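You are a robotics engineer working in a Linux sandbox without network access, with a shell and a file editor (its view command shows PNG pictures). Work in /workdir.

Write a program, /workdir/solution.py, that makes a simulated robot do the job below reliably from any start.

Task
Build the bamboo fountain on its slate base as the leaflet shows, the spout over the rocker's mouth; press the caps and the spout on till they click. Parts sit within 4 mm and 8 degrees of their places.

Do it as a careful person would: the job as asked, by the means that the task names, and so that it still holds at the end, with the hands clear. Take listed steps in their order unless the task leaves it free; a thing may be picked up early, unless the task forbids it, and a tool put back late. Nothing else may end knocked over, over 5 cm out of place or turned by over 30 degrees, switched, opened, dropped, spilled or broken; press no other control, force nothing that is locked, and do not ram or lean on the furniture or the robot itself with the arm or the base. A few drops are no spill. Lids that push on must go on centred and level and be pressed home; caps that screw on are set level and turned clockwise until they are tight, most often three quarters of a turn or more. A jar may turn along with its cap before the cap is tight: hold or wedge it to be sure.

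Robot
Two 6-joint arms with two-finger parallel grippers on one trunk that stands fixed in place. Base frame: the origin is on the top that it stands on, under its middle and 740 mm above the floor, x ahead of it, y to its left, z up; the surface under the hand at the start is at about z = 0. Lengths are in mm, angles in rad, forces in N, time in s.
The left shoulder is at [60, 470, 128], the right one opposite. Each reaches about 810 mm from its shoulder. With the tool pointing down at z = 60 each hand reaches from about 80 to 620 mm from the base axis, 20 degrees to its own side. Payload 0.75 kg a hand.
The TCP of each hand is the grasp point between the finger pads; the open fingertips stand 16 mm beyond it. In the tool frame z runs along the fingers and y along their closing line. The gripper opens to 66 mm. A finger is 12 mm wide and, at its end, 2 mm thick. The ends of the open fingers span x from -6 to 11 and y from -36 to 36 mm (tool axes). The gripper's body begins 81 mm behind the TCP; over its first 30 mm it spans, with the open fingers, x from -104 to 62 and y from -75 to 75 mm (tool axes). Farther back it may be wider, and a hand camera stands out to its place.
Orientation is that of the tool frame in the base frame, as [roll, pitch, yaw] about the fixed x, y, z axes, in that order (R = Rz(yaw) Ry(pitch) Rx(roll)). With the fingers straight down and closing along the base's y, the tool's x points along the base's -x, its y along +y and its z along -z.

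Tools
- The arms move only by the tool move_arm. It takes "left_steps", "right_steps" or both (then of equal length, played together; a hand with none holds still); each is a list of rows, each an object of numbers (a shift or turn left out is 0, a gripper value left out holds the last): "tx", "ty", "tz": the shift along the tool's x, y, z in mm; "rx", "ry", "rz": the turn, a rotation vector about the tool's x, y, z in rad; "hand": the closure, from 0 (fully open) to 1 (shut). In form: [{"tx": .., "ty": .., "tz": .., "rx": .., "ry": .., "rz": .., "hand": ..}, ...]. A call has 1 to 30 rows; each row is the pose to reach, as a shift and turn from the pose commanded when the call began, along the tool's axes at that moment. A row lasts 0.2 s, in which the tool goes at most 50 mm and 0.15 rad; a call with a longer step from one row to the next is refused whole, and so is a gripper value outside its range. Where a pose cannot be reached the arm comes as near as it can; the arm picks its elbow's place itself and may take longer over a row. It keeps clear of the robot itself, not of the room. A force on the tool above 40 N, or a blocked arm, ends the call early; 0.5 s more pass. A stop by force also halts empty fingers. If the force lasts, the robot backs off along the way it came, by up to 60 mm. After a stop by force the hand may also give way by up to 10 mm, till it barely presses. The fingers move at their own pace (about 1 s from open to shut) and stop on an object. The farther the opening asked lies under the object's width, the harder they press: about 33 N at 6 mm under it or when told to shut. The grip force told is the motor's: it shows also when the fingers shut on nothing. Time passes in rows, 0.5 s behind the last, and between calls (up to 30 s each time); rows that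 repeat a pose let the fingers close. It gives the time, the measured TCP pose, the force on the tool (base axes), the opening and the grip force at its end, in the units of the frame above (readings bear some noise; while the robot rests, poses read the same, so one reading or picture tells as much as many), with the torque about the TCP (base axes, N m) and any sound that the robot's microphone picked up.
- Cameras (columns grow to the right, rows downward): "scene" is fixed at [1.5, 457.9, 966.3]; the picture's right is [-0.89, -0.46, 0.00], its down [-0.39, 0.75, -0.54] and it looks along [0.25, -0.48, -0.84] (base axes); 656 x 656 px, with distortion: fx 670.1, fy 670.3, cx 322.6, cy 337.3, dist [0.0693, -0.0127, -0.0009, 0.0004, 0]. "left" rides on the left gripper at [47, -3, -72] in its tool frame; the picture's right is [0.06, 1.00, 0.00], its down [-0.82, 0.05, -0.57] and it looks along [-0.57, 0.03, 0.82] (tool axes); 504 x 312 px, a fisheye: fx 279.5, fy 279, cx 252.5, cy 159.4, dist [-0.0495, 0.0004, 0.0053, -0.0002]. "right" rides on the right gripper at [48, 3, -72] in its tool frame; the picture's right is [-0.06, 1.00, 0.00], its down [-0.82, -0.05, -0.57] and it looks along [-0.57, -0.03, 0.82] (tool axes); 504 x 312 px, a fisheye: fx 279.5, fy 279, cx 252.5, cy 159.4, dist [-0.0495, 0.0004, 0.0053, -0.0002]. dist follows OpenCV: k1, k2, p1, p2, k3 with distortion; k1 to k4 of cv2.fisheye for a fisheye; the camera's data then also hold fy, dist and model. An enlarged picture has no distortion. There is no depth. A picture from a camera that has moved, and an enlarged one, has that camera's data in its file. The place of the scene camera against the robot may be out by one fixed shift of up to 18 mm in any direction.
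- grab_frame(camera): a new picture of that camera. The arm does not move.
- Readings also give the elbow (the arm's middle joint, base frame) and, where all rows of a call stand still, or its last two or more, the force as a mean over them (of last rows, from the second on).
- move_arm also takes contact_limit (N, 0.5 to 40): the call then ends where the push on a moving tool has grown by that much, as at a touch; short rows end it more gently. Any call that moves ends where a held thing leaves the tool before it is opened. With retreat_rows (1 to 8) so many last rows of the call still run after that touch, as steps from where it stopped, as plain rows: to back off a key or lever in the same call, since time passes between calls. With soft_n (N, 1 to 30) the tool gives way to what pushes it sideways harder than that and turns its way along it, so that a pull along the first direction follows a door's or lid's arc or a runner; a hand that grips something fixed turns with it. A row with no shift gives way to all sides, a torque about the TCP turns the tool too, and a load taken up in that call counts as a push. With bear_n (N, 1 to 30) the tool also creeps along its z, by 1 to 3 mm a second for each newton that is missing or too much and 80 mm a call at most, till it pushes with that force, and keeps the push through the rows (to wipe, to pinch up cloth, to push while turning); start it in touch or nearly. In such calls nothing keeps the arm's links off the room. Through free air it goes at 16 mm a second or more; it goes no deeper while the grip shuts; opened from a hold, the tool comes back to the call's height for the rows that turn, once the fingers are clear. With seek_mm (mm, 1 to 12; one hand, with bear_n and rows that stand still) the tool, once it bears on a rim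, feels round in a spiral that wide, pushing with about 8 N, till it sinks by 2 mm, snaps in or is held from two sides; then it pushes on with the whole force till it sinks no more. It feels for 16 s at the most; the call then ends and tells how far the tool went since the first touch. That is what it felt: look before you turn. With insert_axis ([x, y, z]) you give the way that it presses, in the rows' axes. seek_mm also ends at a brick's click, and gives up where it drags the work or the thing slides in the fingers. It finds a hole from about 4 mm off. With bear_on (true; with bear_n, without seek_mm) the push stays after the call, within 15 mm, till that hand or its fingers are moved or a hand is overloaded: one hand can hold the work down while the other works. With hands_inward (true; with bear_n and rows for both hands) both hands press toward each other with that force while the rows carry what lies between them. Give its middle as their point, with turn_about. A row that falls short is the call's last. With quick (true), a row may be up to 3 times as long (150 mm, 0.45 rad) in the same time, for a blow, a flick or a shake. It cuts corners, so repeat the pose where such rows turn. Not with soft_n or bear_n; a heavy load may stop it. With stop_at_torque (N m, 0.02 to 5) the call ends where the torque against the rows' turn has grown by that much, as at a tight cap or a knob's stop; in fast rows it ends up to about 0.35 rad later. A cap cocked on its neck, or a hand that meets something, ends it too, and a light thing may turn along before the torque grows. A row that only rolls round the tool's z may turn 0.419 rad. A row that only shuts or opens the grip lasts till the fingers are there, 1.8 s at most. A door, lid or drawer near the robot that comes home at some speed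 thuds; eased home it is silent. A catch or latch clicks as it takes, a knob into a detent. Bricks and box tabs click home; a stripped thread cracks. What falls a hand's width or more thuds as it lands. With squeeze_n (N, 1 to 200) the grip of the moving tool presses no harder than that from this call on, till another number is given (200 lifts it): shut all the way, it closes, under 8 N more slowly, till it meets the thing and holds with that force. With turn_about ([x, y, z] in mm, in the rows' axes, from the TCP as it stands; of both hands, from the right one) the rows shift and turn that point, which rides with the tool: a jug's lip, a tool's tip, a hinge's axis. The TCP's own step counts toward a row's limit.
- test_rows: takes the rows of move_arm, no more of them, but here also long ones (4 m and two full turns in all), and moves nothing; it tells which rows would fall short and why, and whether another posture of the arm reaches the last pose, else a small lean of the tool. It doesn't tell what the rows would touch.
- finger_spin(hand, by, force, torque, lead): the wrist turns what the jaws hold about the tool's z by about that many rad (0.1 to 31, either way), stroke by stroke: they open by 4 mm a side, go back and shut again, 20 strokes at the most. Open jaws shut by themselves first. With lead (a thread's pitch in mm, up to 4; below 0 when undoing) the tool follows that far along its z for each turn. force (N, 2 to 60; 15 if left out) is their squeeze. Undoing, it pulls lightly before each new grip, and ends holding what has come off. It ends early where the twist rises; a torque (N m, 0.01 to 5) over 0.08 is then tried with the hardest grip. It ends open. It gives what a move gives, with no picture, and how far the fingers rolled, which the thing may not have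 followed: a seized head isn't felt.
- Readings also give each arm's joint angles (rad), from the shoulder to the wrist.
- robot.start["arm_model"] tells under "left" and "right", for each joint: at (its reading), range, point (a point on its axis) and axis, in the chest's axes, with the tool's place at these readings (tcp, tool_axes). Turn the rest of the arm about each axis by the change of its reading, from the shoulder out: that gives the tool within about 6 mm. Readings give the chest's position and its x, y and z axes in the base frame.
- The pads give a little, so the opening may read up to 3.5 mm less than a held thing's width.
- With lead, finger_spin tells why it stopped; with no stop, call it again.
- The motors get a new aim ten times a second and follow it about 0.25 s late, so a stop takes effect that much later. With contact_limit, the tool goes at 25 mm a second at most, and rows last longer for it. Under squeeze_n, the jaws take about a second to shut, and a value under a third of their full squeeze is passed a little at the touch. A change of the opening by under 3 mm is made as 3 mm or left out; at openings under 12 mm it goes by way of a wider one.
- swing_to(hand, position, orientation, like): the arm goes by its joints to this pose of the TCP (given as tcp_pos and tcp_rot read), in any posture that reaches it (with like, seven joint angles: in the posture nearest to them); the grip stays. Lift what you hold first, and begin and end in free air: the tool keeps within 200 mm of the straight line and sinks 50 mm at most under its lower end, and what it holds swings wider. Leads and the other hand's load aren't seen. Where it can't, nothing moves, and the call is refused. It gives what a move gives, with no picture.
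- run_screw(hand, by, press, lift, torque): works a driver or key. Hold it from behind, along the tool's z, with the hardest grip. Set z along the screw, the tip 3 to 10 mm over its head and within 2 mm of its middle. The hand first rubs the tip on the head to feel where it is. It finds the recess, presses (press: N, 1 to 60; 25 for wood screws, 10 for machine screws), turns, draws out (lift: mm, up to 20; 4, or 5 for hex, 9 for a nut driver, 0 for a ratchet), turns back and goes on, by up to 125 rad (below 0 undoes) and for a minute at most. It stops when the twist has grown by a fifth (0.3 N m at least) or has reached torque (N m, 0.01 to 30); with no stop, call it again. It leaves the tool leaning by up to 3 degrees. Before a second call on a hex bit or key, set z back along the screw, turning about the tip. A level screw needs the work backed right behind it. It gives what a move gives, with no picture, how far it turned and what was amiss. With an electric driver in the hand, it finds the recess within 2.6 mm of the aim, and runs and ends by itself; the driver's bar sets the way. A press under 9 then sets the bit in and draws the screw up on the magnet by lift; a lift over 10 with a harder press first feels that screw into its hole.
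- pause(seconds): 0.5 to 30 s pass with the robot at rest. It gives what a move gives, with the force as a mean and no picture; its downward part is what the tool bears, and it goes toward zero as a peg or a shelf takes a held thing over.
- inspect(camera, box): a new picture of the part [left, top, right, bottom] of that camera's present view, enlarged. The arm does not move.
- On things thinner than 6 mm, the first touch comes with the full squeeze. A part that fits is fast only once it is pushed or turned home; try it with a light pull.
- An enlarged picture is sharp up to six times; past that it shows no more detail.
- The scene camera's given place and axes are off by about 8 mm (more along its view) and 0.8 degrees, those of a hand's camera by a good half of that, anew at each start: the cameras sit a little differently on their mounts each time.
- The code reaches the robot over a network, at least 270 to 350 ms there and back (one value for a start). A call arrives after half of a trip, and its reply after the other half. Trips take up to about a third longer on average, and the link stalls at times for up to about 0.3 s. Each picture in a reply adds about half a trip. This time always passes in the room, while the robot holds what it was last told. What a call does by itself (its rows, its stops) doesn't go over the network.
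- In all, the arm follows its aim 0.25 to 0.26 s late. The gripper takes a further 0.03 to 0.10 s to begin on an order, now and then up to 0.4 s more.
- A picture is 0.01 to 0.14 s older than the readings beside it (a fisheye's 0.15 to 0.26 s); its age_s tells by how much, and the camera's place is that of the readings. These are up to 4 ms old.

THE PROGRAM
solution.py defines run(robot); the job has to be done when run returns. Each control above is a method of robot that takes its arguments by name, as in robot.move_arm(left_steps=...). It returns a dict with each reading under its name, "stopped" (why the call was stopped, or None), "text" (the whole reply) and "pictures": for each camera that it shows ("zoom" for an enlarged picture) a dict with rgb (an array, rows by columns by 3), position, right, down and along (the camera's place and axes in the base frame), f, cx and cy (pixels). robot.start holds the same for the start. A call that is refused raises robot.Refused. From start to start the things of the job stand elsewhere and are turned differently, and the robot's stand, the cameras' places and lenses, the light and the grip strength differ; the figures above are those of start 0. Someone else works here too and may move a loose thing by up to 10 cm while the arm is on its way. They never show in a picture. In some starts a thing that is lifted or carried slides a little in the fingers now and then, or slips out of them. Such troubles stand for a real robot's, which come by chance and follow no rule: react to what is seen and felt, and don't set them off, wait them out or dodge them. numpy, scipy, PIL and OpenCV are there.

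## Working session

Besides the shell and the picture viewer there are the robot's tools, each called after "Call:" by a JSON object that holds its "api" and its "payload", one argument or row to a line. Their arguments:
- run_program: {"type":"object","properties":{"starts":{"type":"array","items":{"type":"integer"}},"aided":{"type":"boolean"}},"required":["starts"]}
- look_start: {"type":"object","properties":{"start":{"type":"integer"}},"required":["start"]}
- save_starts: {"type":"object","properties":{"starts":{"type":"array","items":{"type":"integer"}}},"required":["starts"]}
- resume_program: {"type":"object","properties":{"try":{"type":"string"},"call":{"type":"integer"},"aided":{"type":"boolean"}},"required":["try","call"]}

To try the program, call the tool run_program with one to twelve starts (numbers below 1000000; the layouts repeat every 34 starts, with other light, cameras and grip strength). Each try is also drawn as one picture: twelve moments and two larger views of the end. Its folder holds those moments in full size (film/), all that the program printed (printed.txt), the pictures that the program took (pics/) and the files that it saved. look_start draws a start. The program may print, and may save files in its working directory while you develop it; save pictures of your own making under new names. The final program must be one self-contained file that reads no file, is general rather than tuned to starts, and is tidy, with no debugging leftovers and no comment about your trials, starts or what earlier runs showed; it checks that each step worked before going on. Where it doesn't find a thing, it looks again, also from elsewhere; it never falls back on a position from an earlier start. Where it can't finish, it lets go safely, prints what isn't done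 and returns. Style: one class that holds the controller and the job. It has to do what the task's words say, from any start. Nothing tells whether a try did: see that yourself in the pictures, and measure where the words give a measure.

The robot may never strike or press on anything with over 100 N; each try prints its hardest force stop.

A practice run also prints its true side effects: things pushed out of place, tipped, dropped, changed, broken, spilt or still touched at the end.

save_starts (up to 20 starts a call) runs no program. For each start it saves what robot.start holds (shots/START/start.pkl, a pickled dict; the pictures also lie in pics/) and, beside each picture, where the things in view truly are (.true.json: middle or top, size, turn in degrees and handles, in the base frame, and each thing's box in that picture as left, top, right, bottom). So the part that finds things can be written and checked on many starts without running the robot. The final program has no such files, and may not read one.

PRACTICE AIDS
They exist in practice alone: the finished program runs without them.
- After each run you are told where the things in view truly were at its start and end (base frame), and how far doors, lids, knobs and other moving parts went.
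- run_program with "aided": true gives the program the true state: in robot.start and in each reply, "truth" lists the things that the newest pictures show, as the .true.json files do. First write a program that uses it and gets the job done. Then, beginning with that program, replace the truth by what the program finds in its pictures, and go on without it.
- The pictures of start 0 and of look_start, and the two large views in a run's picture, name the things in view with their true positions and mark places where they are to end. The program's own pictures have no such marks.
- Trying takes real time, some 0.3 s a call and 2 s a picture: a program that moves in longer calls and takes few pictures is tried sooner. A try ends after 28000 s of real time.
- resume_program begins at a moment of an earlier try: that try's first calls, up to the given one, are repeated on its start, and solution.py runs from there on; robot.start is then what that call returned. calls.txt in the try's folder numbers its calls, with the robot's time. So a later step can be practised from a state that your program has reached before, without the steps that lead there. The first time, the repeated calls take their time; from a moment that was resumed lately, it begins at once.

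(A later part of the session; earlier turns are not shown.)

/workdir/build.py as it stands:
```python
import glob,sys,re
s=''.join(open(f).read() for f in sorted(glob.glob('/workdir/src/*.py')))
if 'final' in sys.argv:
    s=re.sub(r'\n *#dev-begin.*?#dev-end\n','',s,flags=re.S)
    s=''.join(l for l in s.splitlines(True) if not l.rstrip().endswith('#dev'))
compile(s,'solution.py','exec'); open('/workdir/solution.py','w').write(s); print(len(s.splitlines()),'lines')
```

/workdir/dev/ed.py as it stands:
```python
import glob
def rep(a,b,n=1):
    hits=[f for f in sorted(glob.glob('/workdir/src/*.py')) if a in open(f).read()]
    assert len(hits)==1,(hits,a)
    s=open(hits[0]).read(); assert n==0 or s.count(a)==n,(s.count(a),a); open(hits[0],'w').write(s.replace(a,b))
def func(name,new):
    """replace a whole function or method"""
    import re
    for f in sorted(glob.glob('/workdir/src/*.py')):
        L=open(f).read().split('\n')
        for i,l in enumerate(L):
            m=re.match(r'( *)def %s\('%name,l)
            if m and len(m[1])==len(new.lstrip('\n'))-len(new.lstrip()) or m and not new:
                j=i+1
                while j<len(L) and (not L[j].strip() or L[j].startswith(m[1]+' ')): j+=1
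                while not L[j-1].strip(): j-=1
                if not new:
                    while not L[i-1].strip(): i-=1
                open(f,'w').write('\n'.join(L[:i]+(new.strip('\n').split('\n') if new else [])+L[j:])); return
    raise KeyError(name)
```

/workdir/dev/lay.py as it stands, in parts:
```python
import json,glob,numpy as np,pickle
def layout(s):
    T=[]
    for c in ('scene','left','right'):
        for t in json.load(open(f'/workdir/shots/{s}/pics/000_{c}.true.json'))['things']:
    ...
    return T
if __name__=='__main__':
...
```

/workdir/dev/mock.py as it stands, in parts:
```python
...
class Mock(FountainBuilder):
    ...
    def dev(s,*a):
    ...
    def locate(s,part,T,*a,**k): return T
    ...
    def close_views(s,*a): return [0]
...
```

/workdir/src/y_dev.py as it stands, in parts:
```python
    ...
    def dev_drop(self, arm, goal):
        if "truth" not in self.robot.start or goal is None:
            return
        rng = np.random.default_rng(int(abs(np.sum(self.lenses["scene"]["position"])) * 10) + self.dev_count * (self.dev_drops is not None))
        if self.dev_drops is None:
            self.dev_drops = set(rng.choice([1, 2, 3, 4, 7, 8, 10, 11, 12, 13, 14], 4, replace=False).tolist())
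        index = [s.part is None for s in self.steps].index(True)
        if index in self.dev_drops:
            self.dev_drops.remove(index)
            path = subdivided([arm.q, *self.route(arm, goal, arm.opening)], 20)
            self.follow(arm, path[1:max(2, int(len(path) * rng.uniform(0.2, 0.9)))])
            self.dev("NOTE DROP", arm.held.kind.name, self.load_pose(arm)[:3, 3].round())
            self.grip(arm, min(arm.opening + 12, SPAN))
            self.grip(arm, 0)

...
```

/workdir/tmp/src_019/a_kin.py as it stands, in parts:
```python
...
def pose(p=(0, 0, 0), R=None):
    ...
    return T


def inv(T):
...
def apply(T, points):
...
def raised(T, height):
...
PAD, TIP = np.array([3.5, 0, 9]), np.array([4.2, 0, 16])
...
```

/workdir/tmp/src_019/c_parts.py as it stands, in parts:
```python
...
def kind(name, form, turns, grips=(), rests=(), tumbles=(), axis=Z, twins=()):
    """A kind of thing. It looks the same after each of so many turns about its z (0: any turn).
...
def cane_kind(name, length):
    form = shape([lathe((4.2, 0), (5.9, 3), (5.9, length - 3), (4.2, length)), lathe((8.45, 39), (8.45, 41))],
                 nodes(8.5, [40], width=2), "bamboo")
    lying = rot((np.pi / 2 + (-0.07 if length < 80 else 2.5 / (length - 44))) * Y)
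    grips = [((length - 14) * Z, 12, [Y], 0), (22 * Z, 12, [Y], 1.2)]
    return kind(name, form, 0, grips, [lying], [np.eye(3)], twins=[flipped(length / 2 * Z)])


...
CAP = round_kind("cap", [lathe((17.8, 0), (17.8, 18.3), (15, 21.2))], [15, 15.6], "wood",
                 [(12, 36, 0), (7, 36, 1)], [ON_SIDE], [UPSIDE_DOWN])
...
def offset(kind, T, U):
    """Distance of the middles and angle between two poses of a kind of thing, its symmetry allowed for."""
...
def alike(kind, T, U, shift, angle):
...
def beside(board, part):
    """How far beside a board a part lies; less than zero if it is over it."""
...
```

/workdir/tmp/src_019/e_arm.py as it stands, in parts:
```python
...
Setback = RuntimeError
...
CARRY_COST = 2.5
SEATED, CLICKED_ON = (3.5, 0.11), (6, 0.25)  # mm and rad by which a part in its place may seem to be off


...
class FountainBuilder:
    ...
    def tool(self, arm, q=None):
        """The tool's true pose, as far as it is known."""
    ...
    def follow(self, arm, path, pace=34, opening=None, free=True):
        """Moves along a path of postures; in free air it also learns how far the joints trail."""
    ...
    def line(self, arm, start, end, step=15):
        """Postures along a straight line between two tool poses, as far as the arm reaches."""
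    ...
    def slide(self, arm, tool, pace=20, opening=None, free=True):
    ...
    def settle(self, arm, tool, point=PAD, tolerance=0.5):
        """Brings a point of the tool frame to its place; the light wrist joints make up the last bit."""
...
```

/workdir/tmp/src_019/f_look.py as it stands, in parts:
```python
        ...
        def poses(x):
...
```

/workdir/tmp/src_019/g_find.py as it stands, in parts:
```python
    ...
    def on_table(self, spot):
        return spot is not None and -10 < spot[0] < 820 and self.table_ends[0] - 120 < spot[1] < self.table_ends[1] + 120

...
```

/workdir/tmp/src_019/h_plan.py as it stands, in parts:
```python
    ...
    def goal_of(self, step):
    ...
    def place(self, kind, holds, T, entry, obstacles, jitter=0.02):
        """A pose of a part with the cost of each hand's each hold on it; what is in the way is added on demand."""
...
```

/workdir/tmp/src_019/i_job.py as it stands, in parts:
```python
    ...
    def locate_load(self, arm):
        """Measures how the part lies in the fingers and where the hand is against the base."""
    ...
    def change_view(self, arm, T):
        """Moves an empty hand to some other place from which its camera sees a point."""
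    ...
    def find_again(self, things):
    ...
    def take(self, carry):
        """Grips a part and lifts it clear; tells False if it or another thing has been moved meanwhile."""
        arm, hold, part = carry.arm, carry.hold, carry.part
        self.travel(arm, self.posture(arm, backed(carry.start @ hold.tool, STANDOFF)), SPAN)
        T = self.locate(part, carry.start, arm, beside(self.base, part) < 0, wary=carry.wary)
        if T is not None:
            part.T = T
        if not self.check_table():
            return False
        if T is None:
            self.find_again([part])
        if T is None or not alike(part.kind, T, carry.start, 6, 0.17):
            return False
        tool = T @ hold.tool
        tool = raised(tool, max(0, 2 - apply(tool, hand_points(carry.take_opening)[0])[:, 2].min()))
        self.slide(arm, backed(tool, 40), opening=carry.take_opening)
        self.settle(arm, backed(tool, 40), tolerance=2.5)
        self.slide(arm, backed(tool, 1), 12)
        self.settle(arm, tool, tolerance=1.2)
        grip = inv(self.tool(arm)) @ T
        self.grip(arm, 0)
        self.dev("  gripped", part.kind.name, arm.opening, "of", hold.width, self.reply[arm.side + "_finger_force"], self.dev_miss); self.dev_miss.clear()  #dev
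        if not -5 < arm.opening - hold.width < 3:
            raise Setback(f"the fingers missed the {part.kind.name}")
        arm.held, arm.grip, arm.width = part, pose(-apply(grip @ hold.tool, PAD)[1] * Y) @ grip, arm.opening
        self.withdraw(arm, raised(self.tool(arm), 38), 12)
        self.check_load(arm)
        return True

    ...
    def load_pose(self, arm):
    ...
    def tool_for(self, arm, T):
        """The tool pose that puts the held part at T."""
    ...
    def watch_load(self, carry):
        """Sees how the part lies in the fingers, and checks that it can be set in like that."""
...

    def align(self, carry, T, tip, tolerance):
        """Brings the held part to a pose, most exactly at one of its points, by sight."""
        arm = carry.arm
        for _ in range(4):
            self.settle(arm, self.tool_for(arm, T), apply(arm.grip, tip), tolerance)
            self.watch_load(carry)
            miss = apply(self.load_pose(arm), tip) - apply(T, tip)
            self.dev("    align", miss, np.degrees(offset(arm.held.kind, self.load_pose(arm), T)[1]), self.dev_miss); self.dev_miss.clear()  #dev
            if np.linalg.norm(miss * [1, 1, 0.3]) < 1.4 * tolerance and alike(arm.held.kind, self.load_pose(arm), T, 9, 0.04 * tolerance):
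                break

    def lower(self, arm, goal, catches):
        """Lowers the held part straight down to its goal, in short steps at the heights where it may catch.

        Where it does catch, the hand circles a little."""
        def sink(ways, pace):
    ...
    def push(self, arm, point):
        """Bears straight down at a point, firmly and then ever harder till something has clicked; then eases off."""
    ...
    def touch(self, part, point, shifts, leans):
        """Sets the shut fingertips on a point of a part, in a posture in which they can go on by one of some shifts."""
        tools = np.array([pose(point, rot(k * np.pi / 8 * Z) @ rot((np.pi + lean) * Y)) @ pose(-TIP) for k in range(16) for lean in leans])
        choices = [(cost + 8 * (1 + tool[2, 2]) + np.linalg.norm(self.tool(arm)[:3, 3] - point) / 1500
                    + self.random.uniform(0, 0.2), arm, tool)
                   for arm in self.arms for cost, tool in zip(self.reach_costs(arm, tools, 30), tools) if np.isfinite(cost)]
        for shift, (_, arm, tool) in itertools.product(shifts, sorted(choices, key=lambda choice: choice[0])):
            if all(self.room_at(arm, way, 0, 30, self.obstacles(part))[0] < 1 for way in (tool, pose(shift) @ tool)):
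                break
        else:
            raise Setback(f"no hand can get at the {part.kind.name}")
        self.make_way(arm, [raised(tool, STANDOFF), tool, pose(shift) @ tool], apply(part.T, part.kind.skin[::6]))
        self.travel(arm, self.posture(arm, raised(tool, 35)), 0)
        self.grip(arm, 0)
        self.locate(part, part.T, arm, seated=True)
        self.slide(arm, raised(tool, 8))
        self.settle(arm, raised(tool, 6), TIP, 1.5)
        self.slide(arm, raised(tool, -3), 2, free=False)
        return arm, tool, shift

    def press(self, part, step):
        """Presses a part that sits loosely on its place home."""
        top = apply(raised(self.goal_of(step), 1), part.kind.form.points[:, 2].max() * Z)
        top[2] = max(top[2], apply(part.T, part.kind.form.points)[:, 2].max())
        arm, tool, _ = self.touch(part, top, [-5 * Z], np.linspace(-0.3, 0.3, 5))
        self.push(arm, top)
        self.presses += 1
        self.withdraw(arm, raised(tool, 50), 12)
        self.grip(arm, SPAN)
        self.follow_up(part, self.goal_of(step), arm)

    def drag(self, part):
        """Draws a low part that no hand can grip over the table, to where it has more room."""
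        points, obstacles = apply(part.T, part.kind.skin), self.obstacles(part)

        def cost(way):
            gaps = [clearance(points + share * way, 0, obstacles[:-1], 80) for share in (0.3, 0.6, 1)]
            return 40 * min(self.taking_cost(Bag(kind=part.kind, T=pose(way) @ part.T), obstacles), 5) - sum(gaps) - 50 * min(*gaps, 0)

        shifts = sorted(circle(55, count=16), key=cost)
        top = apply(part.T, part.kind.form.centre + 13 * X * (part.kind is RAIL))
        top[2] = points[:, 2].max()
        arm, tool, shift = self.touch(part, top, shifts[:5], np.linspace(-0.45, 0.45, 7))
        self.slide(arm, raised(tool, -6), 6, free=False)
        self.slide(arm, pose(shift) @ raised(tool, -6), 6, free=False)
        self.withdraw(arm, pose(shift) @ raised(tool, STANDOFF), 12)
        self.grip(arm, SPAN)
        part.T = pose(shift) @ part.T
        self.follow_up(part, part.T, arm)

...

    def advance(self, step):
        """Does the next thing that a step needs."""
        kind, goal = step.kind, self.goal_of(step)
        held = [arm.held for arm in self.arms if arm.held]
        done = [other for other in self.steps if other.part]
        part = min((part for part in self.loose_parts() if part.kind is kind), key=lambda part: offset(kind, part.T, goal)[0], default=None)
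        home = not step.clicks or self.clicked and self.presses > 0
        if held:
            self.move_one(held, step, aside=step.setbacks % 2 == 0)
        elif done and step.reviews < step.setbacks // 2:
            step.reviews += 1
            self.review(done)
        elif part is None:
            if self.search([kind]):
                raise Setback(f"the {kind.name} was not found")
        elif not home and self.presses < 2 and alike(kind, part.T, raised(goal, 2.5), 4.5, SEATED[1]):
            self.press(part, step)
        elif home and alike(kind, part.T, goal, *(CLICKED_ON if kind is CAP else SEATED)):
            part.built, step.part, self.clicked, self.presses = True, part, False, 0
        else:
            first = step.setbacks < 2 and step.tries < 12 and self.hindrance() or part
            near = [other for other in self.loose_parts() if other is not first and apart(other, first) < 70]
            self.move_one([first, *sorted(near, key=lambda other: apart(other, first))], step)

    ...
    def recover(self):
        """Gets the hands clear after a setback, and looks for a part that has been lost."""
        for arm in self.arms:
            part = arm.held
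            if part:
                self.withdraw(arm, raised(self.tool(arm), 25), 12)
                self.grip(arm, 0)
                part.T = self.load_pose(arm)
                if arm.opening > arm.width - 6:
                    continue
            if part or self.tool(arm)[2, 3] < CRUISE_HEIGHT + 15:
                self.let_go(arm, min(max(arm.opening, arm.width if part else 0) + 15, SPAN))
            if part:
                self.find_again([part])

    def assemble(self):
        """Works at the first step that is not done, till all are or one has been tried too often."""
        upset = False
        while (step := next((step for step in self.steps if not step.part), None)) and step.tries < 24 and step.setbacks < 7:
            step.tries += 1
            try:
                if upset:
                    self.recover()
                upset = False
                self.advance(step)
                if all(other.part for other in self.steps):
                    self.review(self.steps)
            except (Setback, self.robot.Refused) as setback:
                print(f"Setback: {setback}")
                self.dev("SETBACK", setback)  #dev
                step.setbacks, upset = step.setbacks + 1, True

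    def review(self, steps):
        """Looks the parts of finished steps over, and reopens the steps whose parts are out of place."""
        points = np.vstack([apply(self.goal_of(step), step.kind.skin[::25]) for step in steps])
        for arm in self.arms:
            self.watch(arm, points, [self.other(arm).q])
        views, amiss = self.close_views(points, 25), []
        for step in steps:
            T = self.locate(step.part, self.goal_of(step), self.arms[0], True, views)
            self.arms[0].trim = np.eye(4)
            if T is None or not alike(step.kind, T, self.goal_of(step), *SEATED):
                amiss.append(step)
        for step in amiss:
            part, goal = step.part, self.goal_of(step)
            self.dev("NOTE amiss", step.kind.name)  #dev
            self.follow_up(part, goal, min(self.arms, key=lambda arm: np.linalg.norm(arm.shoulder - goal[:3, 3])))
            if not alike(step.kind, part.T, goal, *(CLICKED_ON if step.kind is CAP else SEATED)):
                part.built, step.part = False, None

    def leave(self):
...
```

```bash
cd /workdir/dev && cat > e40.py <<'E'
from ed import *
rep('''SEATED, CLICKED_ON = (3.5, 0.11), (6, 0.25)  # mm and rad by which a part in its place may seem to be off''',
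'''SEATED, CLICKED_ON = (3.5, 0.11), (6, 0.25)  # mm and rad by which a part in its place may seem to be off
SQUARE = 0.08  # rad by which a part may be turned when it is pressed on''')
rep('''raised(goal, 2.5), 4.5, SEATED[1]):''','''raised(goal, 2.5), 4.5, SEATED[1] if self.clicked else SQUARE):''')
rep('-5 < arm.opening - hold.width < 3','-5 < arm.opening - hold.width < 4')
rep('-10 < spot[0] < 820','-10 < spot[0] < 770')
rep('''grips = [((length - 14) * Z, 12, [Y], 0), (22 * Z, 12, [Y], 1.2)]''',
'''grips = [(np.array([x, 0, z]), 12, [Y], cost + x / 2) for z, cost in ((length - 14, 0), (22, 1.2)) for x in (0, 3.2)]''')
func('align','''
    def align(self, carry, T, tip, tolerance):
        """Brings the held part to a pose, most exactly at one of its points, by sight."""
        arm, held_up = carry.arm, 0
        for _ in range(4):
            self.settle(arm, self.tool_for(arm, T), apply(arm.grip, tip), tolerance)
            self.watch_load(carry)
            miss = apply(self.load_pose(arm), tip) - apply(T, tip)
            self.dev("    align", miss, np.degrees(offset(arm.held.kind, self.load_pose(arm), T)[1]), self.dev_miss); self.dev_miss.clear()  #dev
            if np.linalg.norm(miss * [1, 1, 0.3]) < 1.4 * tolerance and alike(arm.held.kind, self.load_pose(arm), T, 9, 0.04 * tolerance):
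                break
            held_up += miss[2] > 4.5 * tolerance
            if held_up > 1:
                raise Setback(f"something is in the way of the {arm.held.kind.name}")
''')
rep('''"""Sets the shut fingertips on a point of a part,''','''"""Sets the shut fingertips just over a point of a part,''')
rep('''        self.settle(arm, raised(tool, 6), TIP, 1.5)
        self.slide(arm, raised(tool, -3), 2, free=False)
''','''        self.settle(arm, raised(tool, 6), TIP, 1.5)
''')
rep('''        self.push(arm, top)
''','''        self.slide(arm, raised(tool, -3), 2, free=False)
        self.push(arm, top)
''')
rep('''        self.slide(arm, raised(tool, -6), 6, free=False)
        self.slide(arm, pose(shift) @ raised(tool, -6), 6, free=False)
''','''        unloaded = arm.force[2]
        for height in np.arange(3, -10, -1.5):
            self.slide(arm, raised(tool, height), free=False)
            if arm.force[2] > unloaded + 8:
                break
        self.follow(arm, self.line(arm, raised(tool, height), pose(shift) @ raised(tool, height), 3)[0] or [arm.q], 8, free=False)
''')
func('follow_up','''
    def rests_at(self, part, guesses, worker):
        """Sees whether a part rests at about one of some poses. Till it shows at the first, it is looked at from elsewhere too."""
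        found = False
        for attempt, guess in enumerate(guesses):
            if attempt:
                self.change_view(worker, guess)
            T = self.locate(part, guess, worker, len(guesses) > 1)
            if T is not None:
                part.T, found = T, True
                self.dev("RESULT", part.kind.name, (inv(self.base.T) @ T)[:3, 3], np.array(offset(part.kind, T, guesses[0])), self.clicked)  #dev
                if alike(part.kind, T, guesses[0], *SEATED):
                    break
        return found

    def follow_up(self, part, meant, worker):
        """Sees where a part has come to rest."""
        if not self.rests_at(part, [meant, part.T, meant] if beside(self.base, part) < 0 else [meant], worker):
            self.find_again([part])

    def trace(self, part, worker):
        """Looks for a part that has left the fingers; over the base it may have fallen into its place."""
        step = self.due()
        if step and step.kind is part.kind and beside(self.base, part) < 20:
            part.T = raised(self.goal_of(step), step.entry)
            self.follow_up(part, self.goal_of(step), worker)
        else:
            self.find_again([part])
''')
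rep('''            if part:
                self.find_again([part])

    def assemble''','''            if part:
                self.trace(part, arm)

    def assemble''')
rep('''(step := next((step for step in self.steps if not step.part), None))''','(step := self.due())')
rep('''    def advance(self, step):''','''    def due(self):
        """The first step that is not done, or None."""
        return next((step for step in self.steps if not step.part), None)

    def advance(self, step):''')
rep('''views, amiss = self.close_views(points, 25), []''','''views, amiss, lost = self.close_views(points, 25), [], []''')
rep('''            self.follow_up(part, goal, min(self.arms, key=lambda arm: np.linalg.norm(arm.shoulder - goal[:3, 3])))
            if not alike(step.kind, part.T, goal, *(CLICKED_ON if step.kind is CAP else SEATED)):
                part.built, step.part = False, None
''','''            if not self.rests_at(part, [goal, part.T, goal], min(self.arms, key=lambda arm: np.linalg.norm(arm.shoulder - goal[:3, 3]))):
                lost.append(part)
            elif not alike(step.kind, part.T, goal, *(CLICKED_ON if step.kind is CAP else SEATED)):
                part.built, step.part = False, None
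        if lost:
            self.find_again(lost)
''')
E
python e40.py && cd .. && python build.py && cat dev/mock.py | head -120; grep -n "def stride" -A8 src/a_kin.py
```

```text
2263 lines
"""mock.py first last [v] [odd] [jit]: planner + control flow on synthetic layouts, perfect sight"""
from rec import *
from lay import layout
import traceback
NAMES={'catch bowl':BOWL,'knocking stone':STONE,'forked post':POST,'bamboo rocker':ROCKER,'bamboo column':COLUMN,'corded collar':COLLAR,'fence rail':RAIL,'post cap':CAP,'bamboo spout':SPOUT,**{c.name:c for c in CANES}}
CYL=shape([lathe((103,-50),(115,76))],spacing=50)
class Fake:
    class Refused(Exception): pass
    def __init__(s,start,rng): s.start=start; s.rng=rng; s.t=0; s.calls=0; s.tests=0
    def bind(s,b): s.b=b; s.c={a.side:forward(a.shoulder,a.q) for a in b.arms}; s.q={a.side:a.q for a in b.arms}; s.op={a.side:66 for a in b.arms}; s.worst=(99,'')
    def reply(s,text=''):
        r=dict(text=text,stopped=None,time_s=s.t); s.calls+=1
        for a in s.b.arms:
            T=forward(a.shoulder,s.q[a.side])
            r.update({a.side+'_'+k:v for k,v in {'tcp_pos':T[:3,3],'tcp_rot':[np.arctan2(T[2,1],T[2,2]),-np.arcsin(T[2,0]),np.arctan2(T[1,0],T[0,0])],'joint angles':np.insert(s.q[a.side]*a.signs,2,0),'opening':s.op[a.side],'force':[0,0,0],'finger_force':0}.items()})
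        return r
    def barred(s,a,T): return clearance(apply(T,hand_points(s.op[a.side])[0]),0,[(CYL,pose(a.shoulder*[1,1,0]),0)],5)<0
    def test_rows(s,**k):
        (n,rows),=k.items(); a=s.b.arms[n[0]=='r']; s.tests+=1
        bad=[str(i+1) for i,r in enumerate(rows) if s.barred(a,s.c[a.side]@twist(np.array([r[k] for k in ROW_KEYS])))]
        return dict(text='would fall short: row %s (row 8)'%', '.join(bad) if bad else 'every row is in reach')
    def swing_to(s,**k): return s.reply()
    def move_arm(s,**k):
        (n,rows),=k.items(); b=s.b; a=b.arms[n[0]=='r']; T0=P=s.c[a.side]; text=''
        who=[f.name for f in traceback.extract_stack()[-6:-2]]
        for r in rows:
            T=T0@twist(np.array([r[k] for k in ROW_KEYS])); d=untwist(inv(P)@T); P=T; s.t+=.2
            if np.linalg.norm(d[:3])>50 or np.linalg.norm(d[3:])>.15: raise s.Refused('step %s %s'%(d,who))
            if s.barred(a,T): s.b.log.append('BARRED %s'%who)
            c=backward(a.shoulder,T); q=s.q[a.side]; aim=c+SAG*weight_torques(c); s.q[a.side]=q=np.clip(q,aim-STICTION,aim+STICTION)
            if 'hand' in r: s.op[a.side]=66*(1-r['hand']) if r['hand']<1 or 'touch' in who else b.width-1.5
            if not {'press','touch','drag'}&set(who) and (who[-1]!='grip' or s.op[a.side]==66):
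                g=b.gap(a,q,s.op[a.side],b.standing(b.target)+b.fixtures()+b.obstacles()[-1:]+b.arm_bodies(b.other(a)),5)
                if g<s.worst[0] and g>-40: s.worst=(round(float(g),1),b.target and b.target.kind.name,"/".join(who[1:]))
        s.c[a.side]=T; s.t+=.8
        return s.reply('heard: snap' if 'push' in who else '')
class Mock(FountainBuilder):
    target=None
    def dev(s,*a):
        t=' '.join(str(round(float(k),2) if isinstance(k,(float,np.floating)) else k) for k in a)
        if a[0] in('SETBACK',) or a[0]=='PLAN' and (not isinstance(a[3],str) or a[5]>4): s.log.append(t.split(' pad')[0].replace('PLAN ',''))
        if 'v' in sys.argv and a[0][0]!=' ': print('%.0f'%time.process_time(),t)
    def dev_move(s,*a): pass
    def dev_reply(s,*a): pass
    def survey(s): s.wake(); s.floor=-6
    def locate(s,part,T,*a,**k): return T
    def locate_load(s,arm): return True
    def close_views(s,*a): return [0]
    def drag(s,p): s.log.append('DRAG '+p.kind.name); FountainBuilder.drag(s,p)
    def check_table(s): return True
    def bring(s,c): s.target=c.part; s.width=c.hold.width; FountainBuilder.bring(s,c)
def make(n):
    rng=np.random.default_rng(n); L=n%20; r=Fake(pickle.load(open(f'/workdir/shots/{L}/start.pkl','rb')),rng); b=Mock(r); r.bind(b); b.log=[]
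    for a in b.arms: a.errors=rng.normal(size=23)*np.hstack([[.025]*6,[0,.002,.002,.005,.005,0],[3,3,0,0,0],[0]*6])
    T=layout(L); base=[t['centre'] for t in T if t['name']=='slate base'] or [[357,-20]]
    b.base=Bag(kind=BASE,T=pose([base[0][0]-7,base[0][1],0])@spin(-np.pi/2),built=True); y0=base[0][1]
    b.table_ends=np.array([y0-650,y0+650.]).clip([-900,530],[-530,900])
    c={t['name']:np.array(t['centre'])*[1,1,0] for t in T}; u=unit(c['longest cane']-c['long cane']); v=np.cross(Z,u)
    H=pose(c['medium cane']-23*u-35*v,np.column_stack([u,v,Z]))
    b.things=[b.base,Bag(kind=LEAFLET,T=pose([base[0][0]+222,y0-110,0]),built=False),Bag(kind=HOLDER,T=H,built=False)]
    if 'short cane' not in c: T.append(dict(name='short cane',centre=[200,200,33],tilt=0,yaw=0))
    for t in sorted(T,key=lambda t:-(t['name'] in NAMES and NAMES[t['name']].form.radius)):
        k=NAMES.get(t['name'])
        if not k: continue
        p=np.array(t['centre'])*[1,1,0]
        if is_cane(k) and k is not CANES[-1]: b.things.append(Bag(kind=k,T=pose(p+6*Z),built=False)); continue
        rest=resting(k.form,np.eye(3)); lev=22*(t['centre'][2]==36)
        if t['tilt']==90: rest=k.rests[rng.integers(1,3)] if k is SPOUT else k.rests[2]@spin(rng.uniform(0,np.pi)*(n>=20 and rng.random()<.5 or L in(4,7)))
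        if 'odd' in sys.argv and rng.random()<.2: rest=rng.choice(k.rests+k.tumbles); b.log.append('odd %s %s'%(k.name,rest[2,:3].round(1)))
        for i in range(2000):
            U=pose(p+lev*Z+rng.normal(size=3)*[1,1,0]*(25*(n>=20)+i/20))@spin(np.radians(t['yaw']) if n<20 and not t['tilt'] else rng.uniform(0,7))@rest
            P=apply(U,k.skin)
            if lev or clearance(P,0,b.standing()+b.fixtures(),12)>=(12 if n>=20 else 3) and P[:,1].max()<b.table_ends[1]-60: break
        b.things.append(Bag(kind=k,T=U,built=False))
    return r,b
if __name__=='__main__':
  import io,contextlib
  for n in range(int(sys.argv[1]),int(sys.argv[2])):
    r,b=make(n); t=time.time(); o=io.StringIO()
    with contextlib.redirect_stdout(sys.stdout if 'v' in sys.argv else o): b.build()
    import itertools as it
    left=[s.kind.name for s in b.steps if not s.part]
    print(n,'FAIL '+left[0]+str([apply(p.T,p.kind.form.centre).round() for p in b.loose_parts() if p.kind.name==left[0]]) if left else 'ok','%.0fs'%(time.time()-t),r.tests,r.worst,'; '.join(k for k,_ in it.groupby(b.log)).replace('  ',' ')[:420],flush=True)
184:def stride(a, b):
185-    """Length of a move between two postures, in mm of the tool's travel or its like in turning."""
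186-    change = untwist(inv(forward(np.zeros(3), a)) @ forward(np.zeros(3), b))
187-    return max(np.linalg.norm(change[:3]), 300 * np.linalg.norm(change[3:]), 200 * np.abs(b - a).max())
188-
189-
190-def subdivided(path, step):
191-    postures = [path[0]]
192-    for a, b in zip(path, path[1:]):
```

```bash
cd /workdir/runs && ls | sed 's/_start.*//' | sort | uniq -c | tr '\n' ';'; echo; grep -E "SETBACK.*(slipped|left the tool|shifted)" 01[0-7]_*/log.txt 00*/log.txt | cut -c1-130 | head -40; cd ../dev; OMP_NUM_THREADS=1 timeout 500 python mock.py 15 21
```

```text
      1 001;      1 003;      3 004;      1 005;      1 006;      2 007;      2 008;      1 009;      1 010;      1 011;      8 012;      1 013;     10 014;     10 015;     10 016;     10 018;     10 019;
014_start16/log.txt:[1094.3 c 118] SETBACK the post has shifted in the fingers
014_start16/log.txt:[1194.6 c 152] SETBACK the post has shifted in the fingers
014_start16/log.txt:[1289.4 c 180] SETBACK the post has shifted in the fingers
014_start16/log.txt:[1331.8 c 191] SETBACK the post has shifted in the fingers
014_start16/log.txt:[1625.9 c 242] SETBACK the rocker has shifted in the fingers
014_start16/log.txt:[1700.7 c 255] SETBACK the rocker has shifted in the fingers
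014_start16/log.txt:[1773.0 c 267] SETBACK the rocker has shifted in the fingers
014_start16/log.txt:[1847.5 c 276] SETBACK the rocker has shifted in the fingers
014_start16/log.txt:[1942.3 c 289] SETBACK the rocker has shifted in the fingers
014_start16/log.txt:[1966.5 c 293] SETBACK the rocker has shifted in the fingers
014_start7/log.txt:[1233.0 c 118] SETBACK the rocker has shifted in the fingers
014_start7/log.txt:[1311.4 c 130] SETBACK the rocker has shifted in the fingers
014_start7/log.txt:[1394.6 c 138] SETBACK the rocker has shifted in the fingers
014_start7/log.txt:[1478.8 c 146] SETBACK the rocker has shifted in the fingers
014_start7/log.txt:[1597.5 c 160] SETBACK the rocker has shifted in the fingers
014_start7/log.txt:[1676.3 c 168] SETBACK the rocker has shifted in the fingers
014_start9/log.txt:[1384.1 c 115] SETBACK the left arm stopped: stopped in row 7 (left hand): the held thing left the tool; the co
015_start53/log.txt:[ 874.0 c  79] SETBACK the right arm stopped: stopped in row 6 (right hand): the held thing left the tool; the
016_start36/log.txt:[ 962.3 c  69] SETBACK the left arm stopped: stopped in row 7 (left hand): the held thing left the tool; the c
016_start37/log.txt:[ 890.8 c  63] SETBACK the left arm stopped: stopped in row 7 (left hand): the held thing left the tool; the c
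016_start40/log.txt:[ 990.3 c  75] SETBACK the right arm stopped: stopped in row 7 (right hand): the held thing left the tool; the
016_start49/log.txt:[ 919.0 c  66] SETBACK the left arm stopped: stopped in row 8 (left hand): the held thing left the tool; the c
15 ok 18s 1 (-3.6, 'rail', 'lower/sink/follow') spout left [412. 485.  0.] cost 4.66
16 ok 20s 2 (-3.6, 'rail', 'lower/sink/follow') spout left [104. -89. 15.] cost 7.4
17 ok 22s 0 (0.3, 'collar', 'lower/sink/follow') rail left [148. 38.  0.] cost 2.58; spout right [ 270. -324.  15.] cost 7.27
18 ok 19s 0 (-3.6, 'rail', 'lower/sink/follow') 
19 ok 33s 8 (-2.7, 'medium cane', 'take/withdraw/follow') rail left [566. 416.  0.] cost 6.3; spout left [369. 579.  0.] cost 4.57
20 ok 25s 0 (0.4, 'collar', 'lower/sink/follow') short cane left [169. 304.  6.] cost 4.79
```

```bash
cd /workdir/dev && cat > e41.py <<'E'
from ed import *
rep('''rng.choice([1, 2, 3, 4, 7, 8, 10, 11, 12, 13, 14], 4, replace=False)''','''rng.choice([0, 2, 4, 5, 6, 7, 8, 9, 10, 11, 12, 13, 14], 4, replace=False)''')
rep('''            self.follow(arm, path[1:max(2, int(len(path) * rng.uniform(0.2, 0.9)))])
''','''            self.follow(arm, path[1:])
            self.locate_load(arm)
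            self.slide(arm, self.tool_for(arm, raised(self.goal_of(self.due()), self.due().entry + 10)))
''')
rep('''        if index in self.dev_drops:''','''        if index in self.dev_drops and np.linalg.norm((self.tool(arm, goal) @ arm.grip - self.goal_of(self.due()))[:2, 3]) < 5:''')
E
python e41.py && cd .. && python build.py && cp -r src tmp/src_020
```

```text
2265 lines
```

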